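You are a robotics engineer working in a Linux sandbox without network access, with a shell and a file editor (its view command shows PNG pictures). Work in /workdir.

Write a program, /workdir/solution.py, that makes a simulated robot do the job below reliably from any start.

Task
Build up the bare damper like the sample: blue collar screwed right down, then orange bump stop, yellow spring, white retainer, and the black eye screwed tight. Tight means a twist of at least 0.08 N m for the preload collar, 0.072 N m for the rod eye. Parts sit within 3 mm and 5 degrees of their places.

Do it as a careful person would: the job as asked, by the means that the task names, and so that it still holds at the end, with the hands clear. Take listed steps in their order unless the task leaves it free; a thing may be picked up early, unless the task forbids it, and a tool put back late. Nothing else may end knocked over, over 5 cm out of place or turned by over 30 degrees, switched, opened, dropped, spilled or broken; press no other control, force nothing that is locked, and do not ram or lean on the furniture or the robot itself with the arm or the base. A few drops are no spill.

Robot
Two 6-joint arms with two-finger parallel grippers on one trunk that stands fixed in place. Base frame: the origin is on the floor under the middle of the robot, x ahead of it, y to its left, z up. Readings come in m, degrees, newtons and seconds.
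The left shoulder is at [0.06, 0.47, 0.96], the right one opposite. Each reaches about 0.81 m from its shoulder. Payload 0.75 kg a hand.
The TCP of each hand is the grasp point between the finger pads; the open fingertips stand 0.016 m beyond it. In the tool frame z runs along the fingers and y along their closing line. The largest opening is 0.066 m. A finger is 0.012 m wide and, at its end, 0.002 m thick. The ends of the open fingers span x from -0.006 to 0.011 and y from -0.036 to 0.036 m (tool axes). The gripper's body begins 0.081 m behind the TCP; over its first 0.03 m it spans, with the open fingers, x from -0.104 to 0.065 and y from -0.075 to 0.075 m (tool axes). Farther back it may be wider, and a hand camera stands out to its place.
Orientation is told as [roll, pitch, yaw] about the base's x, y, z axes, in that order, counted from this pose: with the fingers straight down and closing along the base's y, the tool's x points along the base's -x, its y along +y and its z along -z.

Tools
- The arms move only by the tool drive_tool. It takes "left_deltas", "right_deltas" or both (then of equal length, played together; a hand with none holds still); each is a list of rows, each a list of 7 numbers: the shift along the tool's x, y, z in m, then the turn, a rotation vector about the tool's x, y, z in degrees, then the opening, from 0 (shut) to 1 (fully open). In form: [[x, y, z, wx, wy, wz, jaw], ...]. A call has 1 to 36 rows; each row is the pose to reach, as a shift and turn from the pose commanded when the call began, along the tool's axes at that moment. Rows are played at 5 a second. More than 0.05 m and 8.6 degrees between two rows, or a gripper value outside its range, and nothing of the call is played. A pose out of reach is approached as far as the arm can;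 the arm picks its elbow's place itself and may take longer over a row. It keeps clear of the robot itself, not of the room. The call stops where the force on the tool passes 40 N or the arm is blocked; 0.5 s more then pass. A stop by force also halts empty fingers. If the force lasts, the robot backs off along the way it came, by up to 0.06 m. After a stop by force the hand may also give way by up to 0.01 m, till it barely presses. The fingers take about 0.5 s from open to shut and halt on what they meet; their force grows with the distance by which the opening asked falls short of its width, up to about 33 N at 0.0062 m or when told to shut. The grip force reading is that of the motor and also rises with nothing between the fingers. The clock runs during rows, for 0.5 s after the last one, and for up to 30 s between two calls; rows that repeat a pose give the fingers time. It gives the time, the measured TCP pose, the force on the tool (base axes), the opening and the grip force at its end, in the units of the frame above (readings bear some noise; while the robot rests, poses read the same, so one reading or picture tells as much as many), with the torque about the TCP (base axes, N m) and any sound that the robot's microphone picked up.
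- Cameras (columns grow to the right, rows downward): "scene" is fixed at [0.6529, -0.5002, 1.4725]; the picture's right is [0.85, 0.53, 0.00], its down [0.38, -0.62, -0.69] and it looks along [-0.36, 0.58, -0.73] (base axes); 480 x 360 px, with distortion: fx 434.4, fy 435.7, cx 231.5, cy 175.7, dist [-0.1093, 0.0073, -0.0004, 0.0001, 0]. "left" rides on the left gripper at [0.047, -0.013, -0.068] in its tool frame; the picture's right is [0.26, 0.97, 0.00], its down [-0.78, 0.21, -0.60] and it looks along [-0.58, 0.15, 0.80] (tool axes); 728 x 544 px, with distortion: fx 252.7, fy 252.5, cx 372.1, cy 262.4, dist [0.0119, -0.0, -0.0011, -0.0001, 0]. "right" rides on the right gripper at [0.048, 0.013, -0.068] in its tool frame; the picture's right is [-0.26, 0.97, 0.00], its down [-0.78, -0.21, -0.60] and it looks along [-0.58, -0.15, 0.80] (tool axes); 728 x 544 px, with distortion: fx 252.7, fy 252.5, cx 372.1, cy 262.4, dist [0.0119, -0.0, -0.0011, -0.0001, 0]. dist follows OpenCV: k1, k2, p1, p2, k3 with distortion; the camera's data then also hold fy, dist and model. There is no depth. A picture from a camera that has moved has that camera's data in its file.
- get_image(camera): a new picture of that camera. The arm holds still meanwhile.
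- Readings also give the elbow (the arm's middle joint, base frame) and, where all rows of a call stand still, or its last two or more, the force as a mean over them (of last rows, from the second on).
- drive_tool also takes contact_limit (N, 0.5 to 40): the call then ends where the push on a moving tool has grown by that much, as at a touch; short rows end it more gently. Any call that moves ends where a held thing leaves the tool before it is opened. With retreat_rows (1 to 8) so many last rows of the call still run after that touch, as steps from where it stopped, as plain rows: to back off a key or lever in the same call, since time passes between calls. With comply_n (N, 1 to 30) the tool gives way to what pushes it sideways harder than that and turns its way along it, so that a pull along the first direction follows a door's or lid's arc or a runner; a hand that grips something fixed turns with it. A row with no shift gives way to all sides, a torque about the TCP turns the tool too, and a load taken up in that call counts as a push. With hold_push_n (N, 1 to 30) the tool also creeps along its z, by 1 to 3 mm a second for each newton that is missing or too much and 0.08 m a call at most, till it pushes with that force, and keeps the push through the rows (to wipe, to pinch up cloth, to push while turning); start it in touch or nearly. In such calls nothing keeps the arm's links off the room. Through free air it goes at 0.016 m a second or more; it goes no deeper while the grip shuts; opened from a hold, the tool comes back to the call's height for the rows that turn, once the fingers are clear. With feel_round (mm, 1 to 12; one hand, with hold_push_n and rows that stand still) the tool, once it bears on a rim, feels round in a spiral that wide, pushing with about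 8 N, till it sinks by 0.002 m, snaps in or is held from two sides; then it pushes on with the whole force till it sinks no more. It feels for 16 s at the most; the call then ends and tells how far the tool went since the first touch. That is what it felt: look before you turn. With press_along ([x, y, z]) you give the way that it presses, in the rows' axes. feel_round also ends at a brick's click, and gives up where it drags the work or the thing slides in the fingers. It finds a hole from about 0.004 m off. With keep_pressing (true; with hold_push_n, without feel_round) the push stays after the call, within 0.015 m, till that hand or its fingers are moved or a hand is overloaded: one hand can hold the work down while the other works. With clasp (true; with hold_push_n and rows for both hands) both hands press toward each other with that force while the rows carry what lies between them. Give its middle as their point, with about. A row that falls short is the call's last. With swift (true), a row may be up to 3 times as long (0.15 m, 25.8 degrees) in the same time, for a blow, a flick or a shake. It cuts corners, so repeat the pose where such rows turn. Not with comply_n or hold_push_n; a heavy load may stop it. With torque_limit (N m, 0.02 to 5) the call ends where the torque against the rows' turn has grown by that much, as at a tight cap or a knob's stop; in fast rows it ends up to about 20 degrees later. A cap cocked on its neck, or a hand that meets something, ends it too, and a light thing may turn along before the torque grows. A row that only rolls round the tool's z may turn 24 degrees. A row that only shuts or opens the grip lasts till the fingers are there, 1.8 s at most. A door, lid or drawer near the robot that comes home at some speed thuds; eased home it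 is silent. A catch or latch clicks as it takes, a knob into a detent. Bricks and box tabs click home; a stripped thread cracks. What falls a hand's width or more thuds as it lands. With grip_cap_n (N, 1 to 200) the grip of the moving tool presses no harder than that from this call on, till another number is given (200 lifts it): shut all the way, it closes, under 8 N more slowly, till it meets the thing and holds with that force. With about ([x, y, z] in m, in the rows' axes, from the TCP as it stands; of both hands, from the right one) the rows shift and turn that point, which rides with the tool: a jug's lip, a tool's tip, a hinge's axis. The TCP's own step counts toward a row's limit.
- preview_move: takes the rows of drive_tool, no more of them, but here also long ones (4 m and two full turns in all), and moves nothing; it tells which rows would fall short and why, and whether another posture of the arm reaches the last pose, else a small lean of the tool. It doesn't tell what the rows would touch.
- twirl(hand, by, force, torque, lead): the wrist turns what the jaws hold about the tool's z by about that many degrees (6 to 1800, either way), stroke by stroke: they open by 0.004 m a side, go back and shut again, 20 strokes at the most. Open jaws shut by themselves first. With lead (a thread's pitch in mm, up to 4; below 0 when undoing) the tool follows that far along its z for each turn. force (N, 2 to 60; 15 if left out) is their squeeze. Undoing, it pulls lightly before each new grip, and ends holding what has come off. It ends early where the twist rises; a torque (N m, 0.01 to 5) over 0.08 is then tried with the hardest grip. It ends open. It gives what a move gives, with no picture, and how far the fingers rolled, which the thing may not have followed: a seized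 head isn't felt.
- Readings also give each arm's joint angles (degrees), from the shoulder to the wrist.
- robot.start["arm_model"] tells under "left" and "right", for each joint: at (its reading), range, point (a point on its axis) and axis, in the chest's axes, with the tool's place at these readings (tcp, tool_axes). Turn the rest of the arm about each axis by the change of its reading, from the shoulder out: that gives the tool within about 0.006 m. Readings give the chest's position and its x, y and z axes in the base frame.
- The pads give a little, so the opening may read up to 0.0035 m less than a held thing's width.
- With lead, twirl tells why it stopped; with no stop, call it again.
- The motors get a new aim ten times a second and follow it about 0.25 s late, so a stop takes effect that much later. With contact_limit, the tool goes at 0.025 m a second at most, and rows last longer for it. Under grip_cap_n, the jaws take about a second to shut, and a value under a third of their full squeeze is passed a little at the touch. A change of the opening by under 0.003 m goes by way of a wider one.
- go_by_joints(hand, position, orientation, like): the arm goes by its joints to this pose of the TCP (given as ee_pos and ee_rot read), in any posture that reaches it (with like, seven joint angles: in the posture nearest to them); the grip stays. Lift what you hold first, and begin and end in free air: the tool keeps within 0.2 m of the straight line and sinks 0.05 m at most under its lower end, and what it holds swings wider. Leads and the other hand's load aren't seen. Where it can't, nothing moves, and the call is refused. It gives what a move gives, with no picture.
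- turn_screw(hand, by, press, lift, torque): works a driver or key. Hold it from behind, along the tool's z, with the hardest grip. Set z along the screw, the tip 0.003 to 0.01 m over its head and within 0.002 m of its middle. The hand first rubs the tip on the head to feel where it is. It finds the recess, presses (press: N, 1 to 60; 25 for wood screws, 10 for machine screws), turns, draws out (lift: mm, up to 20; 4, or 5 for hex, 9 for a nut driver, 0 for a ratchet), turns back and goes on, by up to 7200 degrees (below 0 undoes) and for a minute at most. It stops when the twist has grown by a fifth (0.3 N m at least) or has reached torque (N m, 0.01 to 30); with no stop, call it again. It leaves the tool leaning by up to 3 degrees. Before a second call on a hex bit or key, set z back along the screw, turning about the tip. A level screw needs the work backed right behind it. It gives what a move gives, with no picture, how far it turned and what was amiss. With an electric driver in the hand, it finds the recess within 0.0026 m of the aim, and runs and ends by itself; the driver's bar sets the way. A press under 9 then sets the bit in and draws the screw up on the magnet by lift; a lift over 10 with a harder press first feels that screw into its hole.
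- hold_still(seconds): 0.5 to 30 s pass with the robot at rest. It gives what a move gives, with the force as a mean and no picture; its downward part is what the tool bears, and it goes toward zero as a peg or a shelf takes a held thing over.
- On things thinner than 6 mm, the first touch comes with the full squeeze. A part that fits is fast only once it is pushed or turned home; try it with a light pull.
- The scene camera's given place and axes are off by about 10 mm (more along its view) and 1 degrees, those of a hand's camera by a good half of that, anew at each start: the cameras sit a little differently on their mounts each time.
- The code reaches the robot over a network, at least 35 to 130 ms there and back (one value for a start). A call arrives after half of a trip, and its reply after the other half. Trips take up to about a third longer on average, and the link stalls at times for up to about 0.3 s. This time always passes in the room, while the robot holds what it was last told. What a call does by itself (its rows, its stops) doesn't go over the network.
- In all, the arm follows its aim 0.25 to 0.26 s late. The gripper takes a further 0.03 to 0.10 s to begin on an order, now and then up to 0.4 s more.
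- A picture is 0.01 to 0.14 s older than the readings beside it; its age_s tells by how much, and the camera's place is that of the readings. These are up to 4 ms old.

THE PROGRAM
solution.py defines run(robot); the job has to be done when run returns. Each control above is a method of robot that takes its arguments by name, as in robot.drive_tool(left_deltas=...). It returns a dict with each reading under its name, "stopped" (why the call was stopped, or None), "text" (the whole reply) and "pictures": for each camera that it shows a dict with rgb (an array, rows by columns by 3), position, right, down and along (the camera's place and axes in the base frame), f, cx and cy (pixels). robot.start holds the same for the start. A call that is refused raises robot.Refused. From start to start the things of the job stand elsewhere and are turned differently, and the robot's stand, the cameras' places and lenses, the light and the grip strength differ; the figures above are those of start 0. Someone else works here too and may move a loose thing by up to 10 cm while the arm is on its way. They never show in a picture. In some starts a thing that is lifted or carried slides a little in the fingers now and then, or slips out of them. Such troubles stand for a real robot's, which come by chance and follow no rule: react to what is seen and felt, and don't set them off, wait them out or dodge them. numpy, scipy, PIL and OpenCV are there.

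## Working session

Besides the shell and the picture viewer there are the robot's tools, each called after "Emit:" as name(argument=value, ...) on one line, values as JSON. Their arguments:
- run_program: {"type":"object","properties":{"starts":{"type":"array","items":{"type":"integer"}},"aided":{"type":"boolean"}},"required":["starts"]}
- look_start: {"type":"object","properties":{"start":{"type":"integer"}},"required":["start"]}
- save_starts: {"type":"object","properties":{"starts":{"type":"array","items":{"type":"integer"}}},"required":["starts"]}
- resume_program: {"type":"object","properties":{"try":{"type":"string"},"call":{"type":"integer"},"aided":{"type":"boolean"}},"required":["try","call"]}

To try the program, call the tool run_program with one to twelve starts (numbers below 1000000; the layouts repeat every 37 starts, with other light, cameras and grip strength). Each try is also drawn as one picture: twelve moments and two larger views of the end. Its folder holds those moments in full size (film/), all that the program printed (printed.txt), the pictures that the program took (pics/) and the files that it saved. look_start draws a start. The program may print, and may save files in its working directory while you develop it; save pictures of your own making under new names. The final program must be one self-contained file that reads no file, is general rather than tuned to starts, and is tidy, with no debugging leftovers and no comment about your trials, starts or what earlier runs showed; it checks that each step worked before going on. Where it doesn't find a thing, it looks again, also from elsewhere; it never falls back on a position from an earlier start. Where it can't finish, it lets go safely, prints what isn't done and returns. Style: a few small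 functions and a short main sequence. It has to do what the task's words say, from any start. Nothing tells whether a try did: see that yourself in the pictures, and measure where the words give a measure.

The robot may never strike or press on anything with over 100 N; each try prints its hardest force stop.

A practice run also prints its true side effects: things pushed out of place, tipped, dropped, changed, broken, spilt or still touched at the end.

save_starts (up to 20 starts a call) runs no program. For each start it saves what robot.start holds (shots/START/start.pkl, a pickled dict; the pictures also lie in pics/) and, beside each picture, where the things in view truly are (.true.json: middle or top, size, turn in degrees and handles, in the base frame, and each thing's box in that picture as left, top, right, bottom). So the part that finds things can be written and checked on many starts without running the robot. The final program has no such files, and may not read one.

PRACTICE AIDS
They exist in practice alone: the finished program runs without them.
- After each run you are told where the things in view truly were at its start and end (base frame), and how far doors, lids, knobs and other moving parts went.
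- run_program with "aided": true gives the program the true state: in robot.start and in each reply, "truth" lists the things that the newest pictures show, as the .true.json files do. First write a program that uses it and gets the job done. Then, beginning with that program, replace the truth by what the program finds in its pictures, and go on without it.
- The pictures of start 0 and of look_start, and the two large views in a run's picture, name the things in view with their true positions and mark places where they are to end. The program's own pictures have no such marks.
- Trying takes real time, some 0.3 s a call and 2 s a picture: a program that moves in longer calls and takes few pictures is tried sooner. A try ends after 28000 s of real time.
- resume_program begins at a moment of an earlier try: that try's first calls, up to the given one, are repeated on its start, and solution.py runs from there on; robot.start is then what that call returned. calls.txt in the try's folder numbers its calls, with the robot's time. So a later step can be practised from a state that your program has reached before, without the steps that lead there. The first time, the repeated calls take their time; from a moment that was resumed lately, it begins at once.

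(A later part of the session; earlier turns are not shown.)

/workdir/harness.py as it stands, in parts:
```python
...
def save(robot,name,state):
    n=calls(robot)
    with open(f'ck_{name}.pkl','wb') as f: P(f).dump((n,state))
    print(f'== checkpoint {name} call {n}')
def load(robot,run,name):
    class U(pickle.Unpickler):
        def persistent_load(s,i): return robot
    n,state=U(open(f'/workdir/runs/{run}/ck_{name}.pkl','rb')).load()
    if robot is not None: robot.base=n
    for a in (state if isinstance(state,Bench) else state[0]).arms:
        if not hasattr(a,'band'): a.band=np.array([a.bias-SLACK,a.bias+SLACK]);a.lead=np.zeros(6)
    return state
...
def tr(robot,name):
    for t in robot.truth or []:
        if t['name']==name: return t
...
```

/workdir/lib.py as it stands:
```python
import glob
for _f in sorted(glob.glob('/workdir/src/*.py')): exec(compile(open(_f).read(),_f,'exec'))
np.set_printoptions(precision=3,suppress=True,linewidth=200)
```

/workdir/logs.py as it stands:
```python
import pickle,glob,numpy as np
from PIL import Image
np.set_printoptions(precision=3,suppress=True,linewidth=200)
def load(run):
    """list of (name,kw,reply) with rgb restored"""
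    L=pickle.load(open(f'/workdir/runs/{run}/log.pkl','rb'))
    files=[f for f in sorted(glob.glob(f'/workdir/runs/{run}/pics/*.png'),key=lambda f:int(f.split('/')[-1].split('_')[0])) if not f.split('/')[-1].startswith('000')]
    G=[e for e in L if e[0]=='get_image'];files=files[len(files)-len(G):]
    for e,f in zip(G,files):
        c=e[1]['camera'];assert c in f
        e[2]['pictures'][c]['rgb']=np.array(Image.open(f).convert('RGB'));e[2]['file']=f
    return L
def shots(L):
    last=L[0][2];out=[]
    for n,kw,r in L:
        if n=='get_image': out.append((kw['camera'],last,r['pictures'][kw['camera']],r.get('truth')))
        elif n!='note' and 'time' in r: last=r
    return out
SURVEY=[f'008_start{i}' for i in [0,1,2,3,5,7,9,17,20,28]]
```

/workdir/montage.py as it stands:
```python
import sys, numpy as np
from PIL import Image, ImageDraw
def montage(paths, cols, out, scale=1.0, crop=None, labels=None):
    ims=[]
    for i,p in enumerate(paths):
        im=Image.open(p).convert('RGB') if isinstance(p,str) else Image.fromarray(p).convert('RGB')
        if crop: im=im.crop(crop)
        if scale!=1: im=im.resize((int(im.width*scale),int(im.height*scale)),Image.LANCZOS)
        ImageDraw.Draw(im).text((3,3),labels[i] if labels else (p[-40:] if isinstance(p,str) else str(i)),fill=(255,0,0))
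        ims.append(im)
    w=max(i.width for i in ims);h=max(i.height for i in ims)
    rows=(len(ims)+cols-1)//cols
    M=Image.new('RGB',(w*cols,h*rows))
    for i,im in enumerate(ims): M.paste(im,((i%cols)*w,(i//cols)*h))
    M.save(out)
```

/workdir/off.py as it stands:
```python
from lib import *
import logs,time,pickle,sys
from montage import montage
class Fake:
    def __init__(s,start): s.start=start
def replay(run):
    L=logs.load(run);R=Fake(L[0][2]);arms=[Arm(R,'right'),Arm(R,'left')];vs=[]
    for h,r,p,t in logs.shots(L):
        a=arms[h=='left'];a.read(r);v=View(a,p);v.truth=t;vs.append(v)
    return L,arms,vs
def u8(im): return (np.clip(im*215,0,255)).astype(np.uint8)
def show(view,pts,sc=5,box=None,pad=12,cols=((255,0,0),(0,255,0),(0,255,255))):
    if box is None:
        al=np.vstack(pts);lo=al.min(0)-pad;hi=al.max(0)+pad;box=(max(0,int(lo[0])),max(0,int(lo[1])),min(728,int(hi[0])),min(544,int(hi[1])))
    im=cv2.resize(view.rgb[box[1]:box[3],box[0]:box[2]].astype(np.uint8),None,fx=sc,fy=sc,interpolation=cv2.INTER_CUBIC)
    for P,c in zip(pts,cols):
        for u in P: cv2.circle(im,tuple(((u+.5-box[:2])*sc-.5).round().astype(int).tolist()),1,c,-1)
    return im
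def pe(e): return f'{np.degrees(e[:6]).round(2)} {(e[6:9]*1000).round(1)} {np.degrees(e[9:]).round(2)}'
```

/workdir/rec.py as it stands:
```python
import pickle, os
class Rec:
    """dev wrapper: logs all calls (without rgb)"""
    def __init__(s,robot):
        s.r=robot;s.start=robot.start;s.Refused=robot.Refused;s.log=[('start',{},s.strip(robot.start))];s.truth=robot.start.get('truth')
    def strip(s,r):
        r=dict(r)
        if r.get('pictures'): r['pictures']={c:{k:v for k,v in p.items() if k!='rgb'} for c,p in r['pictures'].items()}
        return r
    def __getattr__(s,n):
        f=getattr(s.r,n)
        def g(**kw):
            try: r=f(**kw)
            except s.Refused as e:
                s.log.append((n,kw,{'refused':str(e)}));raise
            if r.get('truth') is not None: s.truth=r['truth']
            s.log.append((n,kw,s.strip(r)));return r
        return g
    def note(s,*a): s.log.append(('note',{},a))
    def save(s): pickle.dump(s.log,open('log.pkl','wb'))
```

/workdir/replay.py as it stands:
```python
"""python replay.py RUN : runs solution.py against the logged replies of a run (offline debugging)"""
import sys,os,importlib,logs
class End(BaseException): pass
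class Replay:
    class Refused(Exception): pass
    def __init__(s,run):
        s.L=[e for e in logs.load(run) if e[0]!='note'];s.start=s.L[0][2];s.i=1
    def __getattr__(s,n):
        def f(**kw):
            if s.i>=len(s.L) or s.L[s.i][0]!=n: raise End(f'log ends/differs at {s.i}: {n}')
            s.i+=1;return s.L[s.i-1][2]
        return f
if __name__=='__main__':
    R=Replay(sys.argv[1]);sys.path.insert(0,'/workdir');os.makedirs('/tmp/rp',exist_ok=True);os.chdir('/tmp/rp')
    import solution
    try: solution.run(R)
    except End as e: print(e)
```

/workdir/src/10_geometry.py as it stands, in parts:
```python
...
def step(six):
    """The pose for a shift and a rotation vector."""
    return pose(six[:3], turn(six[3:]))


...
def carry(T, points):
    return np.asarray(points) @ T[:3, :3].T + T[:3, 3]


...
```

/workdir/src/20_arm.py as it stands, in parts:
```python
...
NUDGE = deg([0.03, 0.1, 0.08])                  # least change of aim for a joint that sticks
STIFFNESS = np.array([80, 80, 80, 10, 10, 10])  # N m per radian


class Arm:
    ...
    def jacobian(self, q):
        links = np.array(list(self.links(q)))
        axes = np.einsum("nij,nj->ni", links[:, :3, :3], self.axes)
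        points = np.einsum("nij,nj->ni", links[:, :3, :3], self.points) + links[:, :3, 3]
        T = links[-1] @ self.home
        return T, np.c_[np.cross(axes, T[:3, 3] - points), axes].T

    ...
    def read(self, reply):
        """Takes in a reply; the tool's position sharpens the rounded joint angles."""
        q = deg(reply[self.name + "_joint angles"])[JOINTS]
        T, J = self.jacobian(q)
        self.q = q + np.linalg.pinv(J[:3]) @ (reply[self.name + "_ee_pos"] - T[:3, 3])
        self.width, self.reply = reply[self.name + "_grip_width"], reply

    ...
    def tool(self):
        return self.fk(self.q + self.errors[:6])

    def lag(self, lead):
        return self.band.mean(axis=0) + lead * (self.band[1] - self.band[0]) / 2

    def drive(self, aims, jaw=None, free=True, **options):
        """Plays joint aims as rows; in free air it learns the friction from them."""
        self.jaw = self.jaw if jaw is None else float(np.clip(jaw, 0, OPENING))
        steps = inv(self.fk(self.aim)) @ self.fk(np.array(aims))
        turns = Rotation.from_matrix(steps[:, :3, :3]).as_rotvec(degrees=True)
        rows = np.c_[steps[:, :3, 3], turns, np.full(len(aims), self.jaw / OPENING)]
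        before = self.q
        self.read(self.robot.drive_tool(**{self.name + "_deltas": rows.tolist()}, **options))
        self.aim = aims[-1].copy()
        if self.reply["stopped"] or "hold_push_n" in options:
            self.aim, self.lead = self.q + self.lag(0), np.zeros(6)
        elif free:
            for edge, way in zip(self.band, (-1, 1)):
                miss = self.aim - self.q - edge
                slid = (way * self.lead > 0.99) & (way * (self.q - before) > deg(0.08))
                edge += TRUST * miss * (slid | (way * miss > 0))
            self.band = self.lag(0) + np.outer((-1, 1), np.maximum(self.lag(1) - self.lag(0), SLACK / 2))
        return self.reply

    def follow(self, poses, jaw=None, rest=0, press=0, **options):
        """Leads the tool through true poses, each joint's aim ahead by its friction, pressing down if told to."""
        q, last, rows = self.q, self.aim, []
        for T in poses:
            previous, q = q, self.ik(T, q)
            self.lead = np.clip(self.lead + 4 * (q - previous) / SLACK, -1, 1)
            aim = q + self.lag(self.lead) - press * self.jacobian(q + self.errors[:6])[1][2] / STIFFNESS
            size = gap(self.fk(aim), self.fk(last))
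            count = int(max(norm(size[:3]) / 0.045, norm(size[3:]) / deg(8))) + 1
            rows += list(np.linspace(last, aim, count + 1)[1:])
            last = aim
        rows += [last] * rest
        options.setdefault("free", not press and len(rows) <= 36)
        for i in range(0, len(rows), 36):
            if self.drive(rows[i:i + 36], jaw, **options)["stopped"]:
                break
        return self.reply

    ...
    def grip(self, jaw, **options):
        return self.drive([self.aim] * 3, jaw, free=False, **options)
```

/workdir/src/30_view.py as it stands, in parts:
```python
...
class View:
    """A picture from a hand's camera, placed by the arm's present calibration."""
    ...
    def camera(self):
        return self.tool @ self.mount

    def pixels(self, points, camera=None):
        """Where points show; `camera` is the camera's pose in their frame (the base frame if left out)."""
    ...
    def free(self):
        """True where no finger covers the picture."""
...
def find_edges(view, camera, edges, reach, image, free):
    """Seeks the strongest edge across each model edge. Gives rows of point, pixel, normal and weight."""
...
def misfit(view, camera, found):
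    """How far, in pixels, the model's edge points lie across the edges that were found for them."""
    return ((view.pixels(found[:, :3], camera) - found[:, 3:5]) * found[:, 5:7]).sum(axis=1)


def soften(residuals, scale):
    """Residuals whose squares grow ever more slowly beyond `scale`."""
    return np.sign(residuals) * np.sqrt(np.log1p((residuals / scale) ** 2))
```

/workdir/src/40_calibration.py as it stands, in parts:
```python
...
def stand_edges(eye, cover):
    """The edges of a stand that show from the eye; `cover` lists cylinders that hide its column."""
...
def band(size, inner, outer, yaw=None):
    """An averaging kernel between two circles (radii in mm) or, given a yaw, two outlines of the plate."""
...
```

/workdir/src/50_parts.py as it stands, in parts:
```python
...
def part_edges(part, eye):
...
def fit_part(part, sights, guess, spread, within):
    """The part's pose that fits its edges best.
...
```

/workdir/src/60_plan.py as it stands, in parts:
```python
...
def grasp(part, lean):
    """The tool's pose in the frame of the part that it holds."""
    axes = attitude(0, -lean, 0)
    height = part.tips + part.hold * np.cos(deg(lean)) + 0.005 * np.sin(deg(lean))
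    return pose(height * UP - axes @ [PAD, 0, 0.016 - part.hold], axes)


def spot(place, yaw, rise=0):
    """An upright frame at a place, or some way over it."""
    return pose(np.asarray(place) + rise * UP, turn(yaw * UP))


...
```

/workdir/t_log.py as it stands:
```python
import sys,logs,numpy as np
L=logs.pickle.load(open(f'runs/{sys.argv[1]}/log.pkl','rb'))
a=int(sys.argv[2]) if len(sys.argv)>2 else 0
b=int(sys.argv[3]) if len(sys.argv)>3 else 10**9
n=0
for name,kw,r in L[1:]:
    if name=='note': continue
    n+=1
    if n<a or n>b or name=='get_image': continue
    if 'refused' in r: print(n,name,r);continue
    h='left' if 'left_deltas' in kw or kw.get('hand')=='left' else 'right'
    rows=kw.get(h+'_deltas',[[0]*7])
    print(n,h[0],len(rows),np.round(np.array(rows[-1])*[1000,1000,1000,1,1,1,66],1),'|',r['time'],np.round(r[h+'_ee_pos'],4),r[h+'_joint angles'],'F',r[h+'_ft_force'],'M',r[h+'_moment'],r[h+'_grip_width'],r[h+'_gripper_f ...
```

```bash
cd /workdir; python - <<'E'
s=open('src/20_arm.py').read()
s=s.replace('STIFFNESS = np.array([80, 80, 80, 10, 10, 10])  # N m per radian\n','')
s=s.replace(' - press * self.jacobian(q + self.errors[:6])[1][2] / STIFFNESS','')
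s=s.replace('rest=0, press=0, **options','rest=0, **options').replace(', pressing down if told to','')
s=s.replace('''        options.setdefault("free", not press and len(rows) <= 36)
''','')
open('src/20_arm.py','w').write(s)
E
cat > solution.py <<'E'
import sys
sys.path.insert(0,'/workdir')
from harness import *
@wrap
def run(robot):
    b,arm,lean,yaws,held=load(robot,'014_start0','thread')
    part=COLLAR;D=np.degrees
    arm.band[1,1]=deg(0.2)
    np.set_printoptions(precision=1)
    def at(h,yaw): return spot(b.foot,yaw,h)@inv(held)
    def st(l):
        P=arm.tool@held;r=arm.reply;t=tr(robot,'preload collar') or {}
        print(l,(P[:3,3]-b.foot)*1000,'yaw',D(np.arctan2(P[1,0],P[0,0])).round(1),'lag',D(arm.aim-arm.q),np.array(r.get('right_mean force',r['right_ft_force'])),r['right_moment'][2],r['right_grip_width'],r['right_gripper_force'],t.get('yaw'),t.get('foot_top_z'),t.get('centre',[0]*3)[2],r['stopped'] or '',[x for x in r['text'].split('\n') if 'sound' in x.lower() or 'hear' in x.lower()] or '')
    def stroke(y0,y1,h0,h1,lead=0,**k):
        n=int(abs(y1-y0)/deg(7.5))+1
        arm.follow([at(h0+(h1-h0)*s,y0+(y1-y0)*s) for s in np.r_[[0]*lead,np.linspace(0,1,n+1)[1:]]],**k)
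    def yaw():
        P=arm.tool@held;return np.arctan2(P[1,0],P[0,0])
    View(arm)
    stroke(yaws[14],yaws[0],0.040,0.039,rest=1,free=False);st('turn')
    h=0.039;stops=0
    for i in range(26):
        stroke(yaw(),yaws[-1],h,h,lead=3,jaw=0.045);st('back')
        arm.grip(0,grip_cap_n=8);st('shut')
        stroke(yaws[-1],yaws[0],h,h,free=False,torque_limit=0.15);st('TURN %d'%i)
        h=max(0.034,h-0.0003)
        if arm.reply['stopped']:
            stops+=1;print(arm.reply['text'][:300])
            if stops==3: break
    View(arm)
    save(robot,'turned',(b,arm,lean,yaws,held))
E
```

```text
(no output)
```

Emit:
resume_program(try="014_start0", call=96, aided=true)

```text
start 0: the program ran to its end; ended at 459 s after 81 calls; force stops 0; side effects: dp collar is still touched; picture: runs/016_start0/film.png
truly, at the start (base frame, m): bump stop middle [0.316, 0.022, 0.756], turned -69.0 degrees; coil spring middle [0.354, 0.153, 0.787], turned -109.0 degrees; spring retainer middle [0.524, -0.143, 0.754], turned -100.0 degrees; preload collar middle [0.384, 0.054, 0.754], turned -77.0 degrees; rod eye middle [0.415, -0.05, 0.765], turned 19.0 degrees; wheel nut middle [0.442, 0.216, 0.78], turned -75.0 degrees; wheel nut middle [0.41, 0.247, 0.78], turned -25.0 degrees; hub carrier middle [0.445, 0.216, 0.766], turned -75.0 degrees; hub carrier middle [0.411, 0.25, 0.766], turned -25.0 degrees; model shock absorber middle [0.482, 0.178, 0.757], turned -45.0 degrees; model shock absorber middle [0.507, 0.153, 0.757], turned -45.0 degrees; shock absorber rod middle [0.5, 0.196, 0.757], slid to -0.0 (shut 0.0, open 0.011); tester switch middle [0.516, 0.247, 0.78], slid to 0.0 (shut 0.0, open 0.01); shock absorber rod middle [0.525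, 0.171, 0.757], slid to -0.0 (shut 0.0, open 0.011); tester knob middle [0.541, 0.265, 0.782], turned to 45.0 degrees (shut 0.0, open 135.0); drive shaft middle [0.402, 0.345, 0.753], turned -49.0 degrees
truly, at the end (base frame, m): bump stop middle [0.316, 0.022, 0.756], turned -69.0 degrees; coil spring middle [0.354, 0.153, 0.787], turned -109.0 degrees; spring retainer middle [0.524, -0.143, 0.754], turned -100.0 degrees; preload collar middle [0.477, -0.004, 0.792], turned -72.0 degrees; rod eye middle [0.415, -0.05, 0.765], turned 19.0 degrees; model shock absorber middle [0.507, 0.153, 0.757], turned -45.0 degrees; narrow model wheel middle [0.643, 0.028, 0.771], turned 5.0 degrees; shock absorber rod middle [0.525, 0.171, 0.757], slid to -0.0 (shut 0.0, open 0.011); model shock absorber middle [0.482, 0.178, 0.757], turned -45.0 degrees; shock absorber rod middle [0.5, 0.196, 0.757], slid to -0.0 (shut 0.0, open 0.011); hub carrier middle [0.445, 0.216, 0.766], turned -75.0 degrees; wide model wheel middle [0.721, -0.042, 0.776], turned -45.0 degrees; tester switch middle [0.516, 0.247, 0.78], slid to 0.0 (shut 0.0, open 0.01); hub carrier middle [0.411, 0.25, 0.766], turned -25.0 degrees; narrow model wheel middle [0.718, 0.103, 0.771], turned 30.0 degrees; tester knob middle [0.541, 0.265, 0.782], turned to 45.0 degrees (shut 0.0, open 135.0)
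truly, parts that move: shock absorber rod slides from 0 (shut) to 11 (open) mm: -0 at the start, -0 to -0 on the way, -0 at the end; tester switch slides from 0 (shut) to 10 (open) mm: 0 at the start, 0 to 0 on the way, 0 at the end; tester knob turns from 0 (shut) to 135 (open) degrees: 45 at the start, 45 to 45 on the way, 45 at the end
.7 -17.4   1.8] 0.11 0.0334 6.5 -72.0 [0.787, 0.796] 0.791  
back [ 0.7 -0.2 35.8] yaw 103.5 lag [-0.2  0.   0.4  0.4 -0.5 -0.8] [-13.5 -11.4   2.2] -0.06 0.0453 0.1 -72.0 [0.787, 0.796] 0.791  
shut [-0.5  1.4 35.7] yaw 104.1 lag [-0.3 -0.3  0.9  0.1 -0.9 -0.4] [-10.4  -8.2   1.9] 0.03 0.0333 6.4 -72.0 [0.787, 0.796] 0.791  
TURN 20 [-0.1  0.2 34.6] yaw -6.4 lag [ 0.2 -0.1  0.6 -0.6 -0.7  0.8] [-12.4 -16.9   1.7] 0.18 0.0334 7.2 -72.0 [0.787, 0.796] 0.792  
back [-0.9  0.7 34.2] yaw 103.6 lag [-0.3  0.3 -0.3 -0.   0.1 -0.3] [-14.4 -12.6   1.6] -0.08 0.0452 0.0 -72.0 [0.787, 0.796] 0.791  
shut [-0.6  0.6 34.4] yaw 104.0 lag [-0.2  0.   0.1 -0.3 -0.3  0.1] [-11.5  -9.2   1.7] 0.01 0.0329 8.4 -72.0 [0.787, 0.796] 0.791  
TURN 21 [-1.   0.5 32.9] yaw -6.2 lag [ 0.1  0.3 -0.3 -0.5  0.2  0.5] [-11.2 -16.1   0.7] 0.1 0.0332 7.0 -72.0 [0.787, 0.796] 0.791  
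back [ 0.5 -0.1 32.3] yaw 103.4 lag [-0.2 -0.1  0.4  0.1 -0.3 -0.6] [-15.8 -12.7   1.6] -0.13 0.0449 0.0 -72.0 [0.787, 0.796] 0.791  
shut [-0.5  1.  32.5] yaw 104.0 lag [-0.2 -0.3  0.8 -0.3 -0.7 -0. ] [-8.6 -6.4  1.8] -0.02 0.0331 6.5 -72.0 [0.787, 0.796] 0.791  
TURN 22 [-0.2  0.3 35.7] yaw -6.2 lag [ 0.2  0.5 -0.8 -0.6  0.6  0.4] [ -9.6 -14.6  -0.7] 0.1 0.0332 6.6 -72.0 [0.787, 0.796] 0.792  
back [ 0.3  0.1 35.4] yaw 103.3 lag [-0.3  0.1 -0.1  0.2 -0.1 -0.8] [-14.9 -12.2   0.6] -0.09 0.0453 0.0 -72.0 [0.787, 0.796] 0.791  
shut [-0.5  1.1 36.1] yaw 104.1 lag [-0.2 -0.3  0.9 -0.1 -0.9 -0.2] [-12.1  -8.9   1.4] -0.04 0.0334 6.4 -72.0 [0.787, 0.796] 0.792  
TURN 23 [-2.   0.4 33.7] yaw -6.2 lag [-0.1  0.3 -0.4 -0.3  0.   0.3] [-10.8 -17.5   1.2] 0.13 0.0334 7.2 -72.0 [0.787, 0.796] 0.792  
back [ 0.3 -0.3 33.5] yaw 103.5 lag [-0.1 -0.1  0.4 -0.1 -0.4 -0.5] [-15.4 -11.9   1.6] -0.08 0.0453 0.0 -72.0 [0.787, 0.796] 0.791  
shut [-0.4  0.4 33.7] yaw 104.2 lag [-0.1 -0.4  1.  -0.2 -1.  -0. ] [-11.5  -8.8   1.7] -0.1 0.0336 7.3 -72.0 [0.787, 0.796] 0.791  
TURN 24 [-0.5  0.4 34.5] yaw -6.4 lag [ 0.1 -0.   0.  -0.2 -0.2  0.3] [-11.9 -17.    0.1] 0.1 0.0336 7.0 -72.0 [0.787, 0.796] 0.792  
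back [ 0.2  0.3 34.9] yaw 103.6 lag [-0.1 -0.   0.1 -0.2 -0.2 -0.3] [-15.6 -12.6   1.6] -0.06 0.0452 0.0 -72.0 [0.787, 0.796] 0.791  
shut [-0.4  1.3 33.6] yaw 104.0 lag [-0.1 -0.7  1.1 -0.4 -1.  -0.2] [-10.1  -8.    2.6] -0.02 0.0332 7.7 -72.0 [0.787, 0.796] 0.791  
TURN 25 [-0.8  0.5 34.1] yaw -6.0 lag [ 0.1  0.3 -0.5 -0.5  0.3  0.6] [ -9.5 -15.7   0.2] 0.11 0.0333 7.3 -72.0 [0.787, 0.796] 0.792  
== checkpoint turned call 177
```

```bash
cd /workdir; head -9 runs/016_start0/printed.txt; grep TURN runs/016_start0/printed.txt
```

```text
turn [ 0.1  0.3 41.5] yaw -6.5 lag [ 0.1  0.4  0.3 -0.3 -0.4  0.3] [-12.1 -18.7   4.6] 0.06 0.0329 32.8 -142.0 [0.791, 0.8] 0.795  
back [-1.4 -0.8 35.4] yaw 103.2 lag [-0.3  0.  -0.   0.2 -0.1 -0.6] [-14.4 -11.9   2. ] -0.04 0.0449 0.1 -142.0 [0.791, 0.8] 0.795  
shut [-0.3  0.4 36.9] yaw 103.7 lag [-0.2 -0.4  1.  -0.1 -0.7 -0.1] [-3.6 -2.9  2.5] 0.14 0.033 8.6 -142.0 [0.791, 0.8] 0.795  
TURN 0 [-2.4  0.6 36.7] yaw -6.2 lag [ 0.   0.1 -0.3 -0.6  0.1  0.4] [-12.6 -17.1  -0.1] 0.14 0.0329 7.1 113.0 [0.79, 0.8] 0.795  
back [ 0.1 -0.7 38.3] yaw 103.3 lag [-0.2  0.2 -0.2  0.   0.  -0.3] [-14.9 -12.3   1.2] -0.1 0.0445 0.1 113.0 [0.791, 0.8] 0.795  
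shut [-0.1  0.1 36.8] yaw 103.4 lag [-0.1 -0.4  0.5 -0.5 -0.4 -0.1] [-6.7 -5.2  2.7] 0.04 0.0334 8.1 111.0 [0.79, 0.8] 0.795  
TURN 1 [-1.8  0.6 36.2] yaw -6.3 lag [ 0.1  0.1 -0.2 -0.8  0.2  0.5] [-10.  -14.2  -0.3] 0.06 0.0328 6.3 -7.0 [0.79, 0.799] 0.795  
back [-0.5 -0.3 36.7] yaw 103.6 lag [-0.2  0.1 -0.2 -0.   0.1 -0.1] [-14.8 -12.6   1.2] -0.07 0.0448 0.0 -7.0 [0.79, 0.799] 0.795  
shut [-0.2  0.3 37.9] yaw 103.7 lag [-0.2 -0.2  0.7 -0.2 -0.7 -0.1] [-13.6 -10.6   1.5] -0.07 0.0336 9.1 -7.0 [0.79, 0.799] 0.795  
TURN 0 [-2.4  0.6 36.7] yaw -6.2 lag [ 0.   0.1 -0.3 -0.6  0.1  0.4] [-12.6 -17.1  -0.1] 0.14 0.0329 7.1 113.0 [0.79, 0.8] 0.795  
TURN 1 [-1.8  0.6 36.2] yaw -6.3 lag [ 0.1  0.1 -0.2 -0.8  0.2  0.5] [-10.  -14.2  -0.3] 0.06 0.0328 6.3 -7.0 [0.79, 0.799] 0.795  
TURN 2 [-1.4  0.5 36.9] yaw -6.3 lag [ 0.1 -0.1  0.2 -0.9 -0.3  0.8] [-12.3 -17.4   0.4] 0.06 0.0328 6.6 -127.0 [0.79, 0.799] 0.794  
TURN 3 [-0.9  0.7 36.5] yaw -6.5 lag [ 0.1 -0.2  0.6 -0.8 -0.5  0.6] [-11.  -16.4   0.3] 0.08 0.0329 5.8 113.0 [0.789, 0.799] 0.794  
TURN 4 [-0.2  0.4 36.3] yaw -6.1 lag [ 0.2  0.2 -0.4 -0.7  0.4  0.7] [ -9.1 -14.4   0.1] 0.07 0.0329 6.6 -7.0 [0.789, 0.798] 0.794  
TURN 5 [-1.   0.4 35.7] yaw -6.2 lag [ 0.1 -0.3  0.3 -0.7 -0.4  0.8] [-10.6 -15.8  -0.1] 0.11 0.0329 5.8 -127.0 [0.789, 0.798] 0.793  
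TURN 6 [-1.3  0.3 36.2] yaw -6.4 lag [ 0.1 -0.2  0.4 -0.7 -0.5  0.6] [-12.  -17.8   0.7] 0.09 0.0327 7.1 113.0 [0.788, 0.798] 0.793  
TURN 7 [-0.8  0.4 36.8] yaw -6.3 lag [ 0.1 -0.   0.2 -0.5 -0.4  0.5] [ -9.4 -15.4   1.5] 0.15 0.0327 6.8 -7.0 [0.788, 0.797] 0.793  
TURN 8 [-0.7  0.4 35.5] yaw -6.3 lag [ 0.1 -0.2  0.3 -0.5 -0.4  0.6] [-12.2 -17.2   1.4] 0.05 0.0329 6.7 -127.0 [0.788, 0.797] 0.792  
TURN 9 [-0.7  0.5 35.9] yaw -6.2 lag [ 0.1 -0.1  0.2 -0.5 -0.4  0.7] [ -9.1 -12.5   0.8] 0.11 0.0327 6.8 113.0 [0.788, 0.797] 0.792  
TURN 10 [-1.2  0.6 33.8] yaw -6.2 lag [ 0.1 -0.  -0.4 -0.4  0.3  0.4] [-10.7 -15.3   0.5] 0.08 0.0324 6.2 -7.0 [0.787, 0.796] 0.792  
TURN 11 [-0.5  0.4 36.3] yaw -6.5 lag [ 0.1 -0.1  0.2 -0.4 -0.4  0.3] [-12.7 -17.5   0.9] 0.09 0.0331 5.5 -72.0 [0.787, 0.796] 0.792  
TURN 12 [-0.1  0.4 36.1] yaw -6.1 lag [ 0.2  0.4 -0.7 -0.5  0.5  0.6] [-11.6 -16.6   1. ] 0.11 0.0334 6.5 -72.0 [0.787, 0.796] 0.791  
TURN 13 [-0.3  0.5 35.1] yaw -6.2 lag [ 0.1 -0.   0.2 -0.5 -0.3  0.7] [-11.4 -16.9   1.6] 0.1 0.0335 6.8 -72.0 [0.787, 0.796] 0.791  
TURN 14 [-0.2  0.3 34.7] yaw -6.4 lag [ 0.2 -0.1  0.4 -0.7 -0.5  0.6] [-11.7 -17.6   2.3] 0.12 0.0331 7.0 -72.0 [0.787, 0.796] 0.791  
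TURN 15 [-1.4  0.3 35.5] yaw -6.3 lag [ 0.1  0.1  0.  -0.6 -0.4  0.7] [-11.5 -15.9   0.1] 0.06 0.033 7.2 -72.0 [0.787, 0.796] 0.792  
TURN 16 [-0.9  0.2 34.4] yaw -6.4 lag [ 0.2 -0.1  0.5 -0.7 -0.7  0.8] [-12.3 -17.3   1.3] 0.12 0.0334 6.7 -72.0 [0.787, 0.796] 0.791  
TURN 17 [-1.3  0.4 33.2] yaw -6.5 lag [-0.   0.2 -0.2 -0.3 -0.   0.1] [-11.6 -17.    2. ] 0.12 0.0334 6.0 -72.0 [0.787, 0.796] 0.791  
TURN 18 [-0.2  0.2 34.1] yaw -6.3 lag [ 0.2  0.4 -0.5 -0.6  0.3  0.5] [-10.9 -16.9   1.2] 0.1 0.0335 5.8 -72.0 [0.787, 0.796] 0.791  
TURN 19 [-0.3  0.6 34.5] yaw -6.4 lag [ 0.1  0.1 -0.1 -0.2 -0.1  0.3] [-12.7 -17.4   1.8] 0.11 0.0334 6.5 -72.0 [0.787, 0.796] 0.791  
TURN 20 [-0.1  0.2 34.6] yaw -6.4 lag [ 0.2 -0.1  0.6 -0.6 -0.7  0.8] [-12.4 -16.9   1.7] 0.18 0.0334 7.2 -72.0 [0.787, 0.796] 0.792  
TURN 21 [-1.   0.5 32.9] yaw -6.2 lag [ 0.1  0.3 -0.3 -0.5  0.2  0.5] [-11.2 -16.1   0.7] 0.1 0.0332 7.0 -72.0 [0.787, 0.796] 0.791  
TURN 22 [-0.2  0.3 35.7] yaw -6.2 lag [ 0.2  0.5 -0.8 -0.6  0.6  0.4] [ -9.6 -14.6  -0.7] 0.1 0.0332 6.6 -72.0 [0.787, 0.796] 0.792  
TURN 23 [-2.   0.4 33.7] yaw -6.2 lag [-0.1  0.3 -0.4 -0.3  0.   0.3] [-10.8 -17.5   1.2] 0.13 0.0334 7.2 -72.0 [0.787, 0.796] 0.792  
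TURN 24 [-0.5  0.4 34.5] yaw -6.4 lag [ 0.1 -0.   0.  -0.2 -0.2  0.3] [-11.9 -17.    0.1] 0.1 0.0336 7.0 -72.0 [0.787, 0.796] 0.792  
TURN 25 [-0.8  0.5 34.1] yaw -6.0 lag [ 0.1  0.3 -0.5 -0.5  0.3  0.6] [ -9.5 -15.7   0.2] 0.11 0.0333 7.3 -72.0 [0.787, 0.796] 0.792  
```

```bash
cd /workdir; python - <<'E'
s=open('solution.py').read()
s=s.replace("'014_start0','thread'","'016_start0','turned'").replace("    arm.band[1,1]=deg(0.2)\n","")
a=s.index("    View(arm)\n    stroke(yaws[14]")
s=s[:a]+'''    View(arm)
    h=0.035
    for cap,lim in [(12,0.1),(12,0.05),(18,0.15),(25,0.15),(200,0.15),(200,0.3),(200,0.5),(200,5)]:
        stroke(yaw(),yaws[16],h,h,lead=3,jaw=0.045)
        arm.grip(0,grip_cap_n=cap);st('shut')
        stroke(yaws[16],yaws[6],h,h,free=False,torque_limit=lim);st(f'TURN {cap} {lim}')
        if arm.reply['stopped']: print(arm.reply['text'].split('time:')[0][:300])
    View(arm)
'''
open('solution.py','w').write(s)
E
```

```text
(no output)
```

Emit:
resume_program(try="016_start0", call=177, aided=true)

```text
start 0: the program ran to its end; ended at 499 s after 26 calls; force stops 0; side effects: dp collar is still touched; picture: runs/017_start0/film.png
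truly, at the start (base frame, m): bump stop middle [0.316, 0.022, 0.756], turned -69.0 degrees; coil spring middle [0.354, 0.153, 0.787], turned -109.0 degrees; spring retainer middle [0.524, -0.143, 0.754], turned -100.0 degrees; preload collar middle [0.384, 0.054, 0.754], turned -77.0 degrees; rod eye middle [0.415, -0.05, 0.765], turned 19.0 degrees; wheel nut middle [0.442, 0.216, 0.78], turned -75.0 degrees; wheel nut middle [0.41, 0.247, 0.78], turned -25.0 degrees; hub carrier middle [0.445, 0.216, 0.766], turned -75.0 degrees; hub carrier middle [0.411, 0.25, 0.766], turned -25.0 degrees; model shock absorber middle [0.482, 0.178, 0.757], turned -45.0 degrees; model shock absorber middle [0.507, 0.153, 0.757], turned -45.0 degrees; shock absorber rod middle [0.5, 0.196, 0.757], slid to -0.0 (shut 0.0, open 0.011); tester switch middle [0.516, 0.247, 0.78], slid to 0.0 (shut 0.0, open 0.01); shock absorber rod middle [0.525, 0.171, 0.757], slid to -0.0 (shut 0.0, open 0.011); tester knob middle [0.541, 0.265, 0.782], turned to 45.0 degrees (shut 0.0, open 135.0); drive shaft middle [0.402, 0.345, 0.753], turned -49.0 degrees
truly, at the end (base frame, m): bump stop middle [0.316, 0.022, 0.756], turned -69.0 degrees; coil spring middle [0.354, 0.153, 0.787], turned -109.0 degrees; spring retainer middle [0.524, -0.143, 0.754], turned -100.0 degrees; preload collar middle [0.477, -0.004, 0.791], turned -72.0 degrees; rod eye middle [0.415, -0.05, 0.765], turned 19.0 degrees; model shock absorber middle [0.507, 0.153, 0.757], turned -45.0 degrees; narrow model wheel middle [0.643, 0.028, 0.771], turned 5.0 degrees; shock absorber rod middle [0.525, 0.171, 0.757], slid to -0.0 (shut 0.0, open 0.011); model shock absorber middle [0.482, 0.178, 0.757], turned -45.0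 degrees; shock absorber rod middle [0.5, 0.196, 0.757], slid to -0.0 (shut 0.0, open 0.011); hub carrier middle [0.445, 0.216, 0.766], turned -75.0 degrees; wide model wheel middle [0.721, -0.042, 0.776], turned -45.0 degrees; tester switch middle [0.516, 0.247, 0.78], slid to 0.0 (shut 0.0, open 0.01); hub carrier middle [0.411, 0.25, 0.766], turned -25.0 degrees; narrow model wheel middle [0.718, 0.103, 0.771], turned 30.0 degrees; tester knob middle [0.541, 0.265, 0.782], turned to 45.0 degrees (shut 0.0, open 135.0)
truly, parts that move: shock absorber rod slides from 0 (shut) to 11 (open) mm: -0 at the start, -0 to -0 on the way, -0 at the end; tester switch slides from 0 (shut) to 10 (open) mm: 0 at the start, 0 to 0 on the way, 0 at the end; tester knob turns from 0 (shut) to 135 (open) degrees: 45 at the start, 45 to 45 on the way, 45 at the end
.7] 0.07 0.0335 10.3 -72.0 [0.787, 0.796] 0.791  
shut [-0.1 -0.2 35.2] yaw 73.9 lag [-0.1  0.2  0.1 -0.3 -0.4  0.2] [-8.9 -7.7  1.7] 0.06 0.033 9.5 -72.0 [0.787, 0.796] 0.791  
TURN 12 0.05 [-0.9 -1.4 35.1] yaw 69.1 lag [-0.  -0.9  0.4 -0.2 -0.4 -0.1] [-10.7 -11.7  -2.2] -0.07 0.0334 11.6 -72.0 [0.787, 0.796] 0.792 stopped in row 3 (right hand): the torque grew by the amount asked; the commanded pose is now the measured one 

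shut [ 0.2  1.8 30.6] yaw 74.7 lag [-0.1 -1.1  1.8 -0.7 -1.6  0.9] [-9.3 -8.2  1.8] -0.04 0.0329 15.8 -72.0 [0.787, 0.796] 0.792  
TURN 18 0.15 [-0.3  0.3 30.6] yaw 70.0 lag [-0.  -1.5  0.9 -0.3 -0.6  0.1] [-11.1 -12.1  -1.3] -0.08 0.0337 18.4 -72.0 [0.787, 0.796] 0.792 stopped in row 3 (right hand): the torque grew by the amount asked; the commanded pose is now the measured one 

shut [ 0.6  2.8 36.2] yaw 74.1 lag [-0.1 -1.4  1.4 -1.1 -0.8  0.9] [-9.4 -8.1  0.9] 0.0 0.0325 22.6 -72.0 [0.787, 0.796] 0.792  
TURN 25 0.15 [ 0.5  2.6 35.9] yaw 71.9 lag [ 0.  -1.5  1.1 -0.5 -0.6  0.2] [-9.  -7.7 -4.7] -0.03 0.0329 23.6 -72.0 [0.787, 0.796] 0.792 stopped in row 3 (right hand): the torque grew by the amount asked; the commanded pose is now the measured one 

shut [-0.1  0.2 35.6] yaw 73.7 lag [-0.1 -1.1  0.8 -0.9 -0.5  0.6] [-7.2 -6.3  0.5] -0.05 0.0326 32.8 -72.0 [0.787, 0.796] 0.792  
TURN 200 0.15 [-0.2  0.7 35.6] yaw 72.4 lag [ 0.  -1.5  1.  -0.6 -0.6  0.2] [-6.7 -6.1 -5.3] -0.01 0.0326 32.8 -72.0 [0.787, 0.796] 0.792 stopped in row 2 (right hand): the torque grew by the amount asked; the commanded pose is now the measured one 

shut [ 0.2  1.3 37.1] yaw 74.0 lag [-0.  -1.2  1.6 -0.9 -1.2  0.7] [-7.4 -6.6  2.8] 0.12 0.0326 33.0 -72.0 [0.787, 0.796] 0.791  
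TURN 200 0.3 [-0.9 -0.3 35.8] yaw 24.0 lag [ 0.2 -0.7  0.3 -1.  -0.1  1. ] [ -8.4 -11.2  -0.6] 0.04 0.0326 33.5 -72.0 [0.787, 0.796] 0.792  
shut [-0.   0.8 37.6] yaw 73.9 lag [-0.  -0.9  1.  -0.8 -0.8  0.7] [-11.7  -9.8   0.9] 0.09 0.0326 33.1 -72.0 [0.787, 0.796] 0.792  
TURN 200 0.5 [ 2.2  1.8 36.5] yaw 41.9 lag [ 0.1 -1.4  1.2 -0.7 -0.8  0.4] [6.  6.1 4.1] -0.08 0.0329 33.5 -70.0 [0.787, 0.796] 0.791 stopped in row 7 (right hand): the torque grew by the amount asked; the commanded pose is now the measured one 

shut [-0.2 -0.5 36. ] yaw 74.3 lag [ 0.1 -0.6  0.6 -1.  -0.5  1.4] [-11.1  -9.6   1.6] -0.07 0.0325 33.1 -70.0 [0.787, 0.796] 0.792  
TURN 200 5 [ 0.3  0.3 34.6] yaw 24.3 lag [ 0.2 -0.2  0.2 -0.8  0.3  1.6] [ -7.7 -11.6   2.9] 0.13 0.0323 32.0 -72.0 [0.787, 0.796] 0.791
```

```bash
cd /workdir; head -12 runs/017_start0/printed.txt
```

```text
shut [ 0.1  1.  36.6] yaw 74.0 lag [-0.   0.   0.3 -0.6 -0.3  0.4] [-5.2 -4.6  1.9] 0.13 0.0329 9.7 -72.0 [0.787, 0.796] 0.791  
TURN 12 0.1 [-1.  -0.4 35.6] yaw 23.7 lag [ 0.1  0.6 -0.7 -0.3  0.4  0.3] [ -9.1 -12.3   1.7] 0.07 0.0335 10.3 -72.0 [0.787, 0.796] 0.791  
shut [-0.1 -0.2 35.2] yaw 73.9 lag [-0.1  0.2  0.1 -0.3 -0.4  0.2] [-8.9 -7.7  1.7] 0.06 0.033 9.5 -72.0 [0.787, 0.796] 0.791  
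TURN 12 0.05 [-0.9 -1.4 35.1] yaw 69.1 lag [-0.  -0.9  0.4 -0.2 -0.4 -0.1] [-10.7 -11.7  -2.2] -0.07 0.0334 11.6 -72.0 [0.787, 0.796] 0.792 stopped in row 3 (right hand): the torque grew by the amount asked; the commanded pose is now the measured one 

shut [ 0.2  1.8 30.6] yaw 74.7 lag [-0.1 -1.1  1.8 -0.7 -1.6  0.9] [-9.3 -8.2  1.8] -0.04 0.0329 15.8 -72.0 [0.787, 0.796] 0.792  
TURN 18 0.15 [-0.3  0.3 30.6] yaw 70.0 lag [-0.  -1.5  0.9 -0.3 -0.6  0.1] [-11.1 -12.1  -1.3] -0.08 0.0337 18.4 -72.0 [0.787, 0.796] 0.792 stopped in row 3 (right hand): the torque grew by the amount asked; the commanded pose is now the measured one 

shut [ 0.6  2.8 36.2] yaw 74.1 lag [-0.1 -1.4  1.4 -1.1 -0.8  0.9] [-9.4 -8.1  0.9] 0.0 0.0325 22.6 -72.0 [0.787, 0.796] 0.792  
TURN 25 0.15 [ 0.5  2.6 35.9] yaw 71.9 lag [ 0.  -1.5  1.1 -0.5 -0.6  0.2] [-9.  -7.7 -4.7] -0.03 0.0329 23.6 -72.0 [0.787, 0.796] 0.792 stopped in row 3 (right hand): the torque grew by the amount asked; the commanded pose is now the measured one 

shut [-0.1  0.2 35.6] yaw 73.7 lag [-0.1 -1.1  0.8 -0.9 -0.5  0.6] [-7.2 -6.3  0.5] -0.05 0.0326 32.8 -72.0 [0.787, 0.796] 0.792  
```

```bash
cd /workdir; python - <<'E'
s=open('src/20_arm.py').read()
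s=s.replace("self.aim, self.lead = self.q + self.lag(0), np.zeros(6)","self.aim = self.q.copy()")
open('src/20_arm.py','w').write(s)
s=open('solution.py').read()
a=s.index("    for cap,lim in")
s=s[:a]+'''    def go(cap,lim,a,c):
        stroke(yaw(),yaws[a],h,h,lead=3,jaw=0.045)
        arm.grip(0,grip_cap_n=cap);t0=tr(robot,'preload collar')['yaw']
        stroke(yaws[a],yaws[c],h,h,free=False,torque_limit=lim,rest=2);st(f'{"DO" if a>c else "UNDO"} {cap} {lim} from {t0}')
    go(8,5,8,14)
    go(200,0.2,14,8)
    for cap in (8,12,17,24,200): go(cap,5,8,14)
    go(200,5,0,22);go(200,5,0,22);go(200,5,0,22)
    for lim in (0.08,0.1,0.12,0.15,0.15,0.15,0.2): go(200,lim,22,0)
'''
s=s.replace("r['stopped'] or '',","(r['stopped'] or '')[:18],").replace("t.get('foot_top_z'),t.get('centre',[0]*3)[2],","").replace("'lag',D(arm.aim-arm.q),","")
open('solution.py','w').write(s)
E
```

```text
(no output)
```

Emit:
resume_program(try="016_start0", call=177, aided=true)

```text
start 0: the program ran to its end; ended at 578 s after 52 calls; force stops 0; side effects: dp collar is still touched; picture: runs/018_start0/film.png
truly, at the start (base frame, m): bump stop middle [0.316, 0.022, 0.756], turned -69.0 degrees; coil spring middle [0.354, 0.153, 0.787], turned -109.0 degrees; spring retainer middle [0.524, -0.143, 0.754], turned -100.0 degrees; preload collar middle [0.384, 0.054, 0.754], turned -77.0 degrees; rod eye middle [0.415, -0.05, 0.765], turned 19.0 degrees; wheel nut middle [0.442, 0.216, 0.78], turned -75.0 degrees; wheel nut middle [0.41, 0.247, 0.78], turned -25.0 degrees; hub carrier middle [0.445, 0.216, 0.766], turned -75.0 degrees; hub carrier middle [0.411, 0.25, 0.766], turned -25.0 degrees; model shock absorber middle [0.482, 0.178, 0.757],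 turned -45.0 degrees; model shock absorber middle [0.507, 0.153, 0.757], turned -45.0 degrees; shock absorber rod middle [0.5, 0.196, 0.757], slid to -0.0 (shut 0.0, open 0.011); tester switch middle [0.516, 0.247, 0.78], slid to 0.0 (shut 0.0, open 0.01); shock absorber rod middle [0.525, 0.171, 0.757], slid to -0.0 (shut 0.0, open 0.011); tester knob middle [0.541, 0.265, 0.782], turned to 45.0 degrees (shut 0.0, open 135.0); drive shaft middle [0.402, 0.345, 0.753], turned -49.0 degrees
truly, at the end (base frame, m): bump stop middle [0.316, 0.022, 0.756], turned -69.0 degrees; coil spring middle [0.354, 0.153, 0.787], turned -109.0 degrees; spring retainer middle [0.524, -0.143, 0.754], turned -100.0 degrees; preload collar middle [0.477, -0.004, 0.792], turned -72.0 degrees; rod eye middle [0.415, -0.05, 0.765], turned 19.0 degrees; model shock absorber middle [0.507, 0.153, 0.757], turned -45.0 degrees; narrow model wheel middle [0.643, 0.028, 0.771], turned 5.0 degrees; shock absorber rod middle [0.525, 0.171, 0.757], slid to -0.0 (shut 0.0, open 0.011); model shock absorber middle [0.482, 0.178, 0.757], turned -45.0 degrees; shock absorber rod middle [0.5, 0.196, 0.757], slid to -0.0 (shut 0.0, open 0.011); wheel nut middle [0.442, 0.216, 0.78], turned -75.0 degrees; hub carrier middle [0.445, 0.216, 0.766], turned -75.0 degrees; wide model wheel middle [0.721, -0.042, 0.776], turned -45.0 degrees; tester switch middle [0.516, 0.247, 0.78], slid to 0.0 (shut 0.0, open 0.01); narrow model wheel middle [0.718, 0.103, 0.771], turned 30.0 degrees; hub carrier middle [0.411, 0.25, 0.766], turned -25.0 degrees
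truly, parts that move: shock absorber rod slides from 0 (shut) to 11 (open) mm: -0 at the start, -0 to -0 on the way, -0 at the end; tester switch slides from 0 (shut) to 10 (open) mm: 0 at the start, 0 to 0 on the way, 0 at the end; tester knob turns from 0 (shut) to 135 (open) degrees: 45 at the start, 45 to 45 on the way, 45 at the end
UNDO 8 5 from -72.0 [-1.2 -1.7 33.3] yaw 63.5 [-11.7 -11.5   0.8] -0.13 0.0335 8.7 -69.0  
DO 200 0.2 from -69.0 [-0.6 -0.7 34.5] yaw 46.2 [-1.6 -2.5  1.1] -0.14 0.0323 30.9 -72.0 stopped in row 3 ( 
UNDO 8 5 from -72.0 [-0.2 -0.1 35. ] yaw 64.0 [-11.8 -10.4   1.1] -0.13 0.0337 9.2 -72.0  
UNDO 12 5 from -72.0 [-0.2 -0.2 35.4] yaw 63.9 [-12.3 -11.5   4.3] -0.16 0.0332 11.3 -65.0  
UNDO 17 5 from -65.0 [-1.1 -2.  33.5] yaw 64.6 [-13.4 -12.8   2. ] -0.06 0.0332 16.6 -38.0  
UNDO 24 5 from -37.0 [-0.8 -1.6 33.2] yaw 64.7 [-11.  -10.3  -1.7] -0.08 0.0325 19.8 3.0  
UNDO 200 5 from 3.0 [ 0.1  0.3 37.5] yaw 64.4 [-10.9  -9.9   3.1] -0.07 0.0321 33.0 34.0  
UNDO 200 5 from 38.0 [ 0.2 -1.5 34.8] yaw 104.6 [-16.6 -15.1   5.4] -0.1 0.0331 33.3 148.0  
UNDO 200 5 from 150.0 [ 0.3 -2.6 32.5] yaw 104.6 [-17.2 -15.2   3.4] -0.08 0.0321 33.0 -105.0  
UNDO 200 5 from -102.0 [ 0.2 -1.5 32.5] yaw 104.9 [-15.6 -14.1   2.1] -0.11 0.032 33.0 11.0  
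DO 200 0.08 from 11.0 [ 1.2  0.1 37.8] yaw -6.8 [-10.4 -15.7   5. ] 0.16 0.0321 33.1 -98.0  
DO 200 0.1 from -100.0 [-0.4 -0.  32.3] yaw -6.5 [ -8.8 -14.5   0.2] 0.14 0.0323 33.1 145.0  
DO 200 0.12 from 138.0 [ 3.   0.2 38.9] yaw -6.7 [ -5.6 -10.3   0.5] 0.1 0.032 30.3 23.0  
DO 200 0.15 from 21.0 [ 2.4  0.9 37.3] yaw 15.7 [6.9 9.3 4.3] -0.05 0.0321 32.8 -72.0 stopped in row 14  
DO 200 0.15 from -72.0 [-0.4  0.  35.3] yaw 103.6 [-13.3 -10.1  -3.7] -0.12 0.0328 33.0 -72.0 stopped in row 2 ( 
DO 200 0.15 from -72.0 [-0.  -0.8 34. ] yaw 102.6 [-13.6 -12.   -2.6] -0.14 0.0327 32.5 -72.0 stopped in row 2 ( 
DO 200 0.2 from -72.0 [-0.7  1.5 34.9] yaw 102.4 [-15.1 -11.2  -2.6] -0.13 0.0324 33.0 -72.0 stopped in row 2 (
```

```bash
cd /workdir
cat > t_sight.py <<'E'
from harness import *
from off import show
from montage import montage
import logs
b,arm,lean,yaws,held=load(None,'011_start0','hover')
C=b.calibration
def sight(view,k=0,cover=[]):
    stand=C.stand(k);camera=inv(stand)@view.camera
    spread=np.r_[[0.0015]*3,deg([0.3]*3)]
    x=np.zeros(6);free=view.free();lin=view.linear
    for reach in (4,2.5,1.5):
        cam=camera@step(x)
        found=find_edges(view,cam,stand_edges(cam[:3,3],cover),reach,lin,free)
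        x=least_squares(lambda x:np.r_[soften(misfit(view,camera@step(x),found),reach/4)*found[:,7],x/spread],x,x_scale=spread,max_nfev=8).x
    return view.camera@inv(camera@step(x)),found,camera@step(x)
ims=[]
for run in ('011_start0','014_start0'):
  L=logs.load(run)
  for h,r,p,t in logs.shots(L)[(run=='011_start0'):][:3]:
    arm.read(r);v=View(arm,p)
    hd=fit_part(COLLAR,[(v,v.mount)],inv(grasp(COLLAR,lean)),IN_HAND,0.005)
    P=inv(C.stand(0))@v.tool@hd
    S,found,cam=sight(v,cover=[(0.017,P[2,3],P[2,3]+0.009)])
    print((carry(S,[0,0,P[2,3]])-carry(C.stand(0),[0,0,P[2,3]]))*1000,len(found),misfit(v,cam,found).std().round(2),'held',gap(hd,inv(grasp(COLLAR,lean)))*1000)
    e=part_edges(COLLAR,(inv(hd)@v.mount)[:3,3])
    ims.append(show(v,[v.pixels(found[:,:3],cam),found[:,3:5],v.pixels(e[:,:3],inv(hd)@v.mount)],sc=3,box=(250,0,440,300)))
montage(ims[1:5],4,'view/m.png',scale=0.85)
E
python t_sight.py
```

```text
[ 0.349 -0.088 -0.113] 85 0.45 held [ 2.022  0.049  1.95   1.454  9.746 -0.676]
[ 0.028 -0.253  0.167] 95 0.36 held [ 2.694  0.618  1.097  3.169 11.648 -1.496]
[-0.45  -0.052  0.771] 84 0.31 held [ 2.434  0.169  1.779  0.202  1.874 -0.096]
[0.42  0.177 0.025] 106 0.45 held [ 2.638  0.438  1.149 -0.198 11.098  0.091]
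[ 0.217  0.438 -0.257] 97 0.38 held [ 2.547  0.721  1.398 -5.571  0.277  2.547]
[ 0.614  0.622 -0.165] 74 0.44 held [ 2.366  0.231  1.617 -3.922  5.127  1.839]
```

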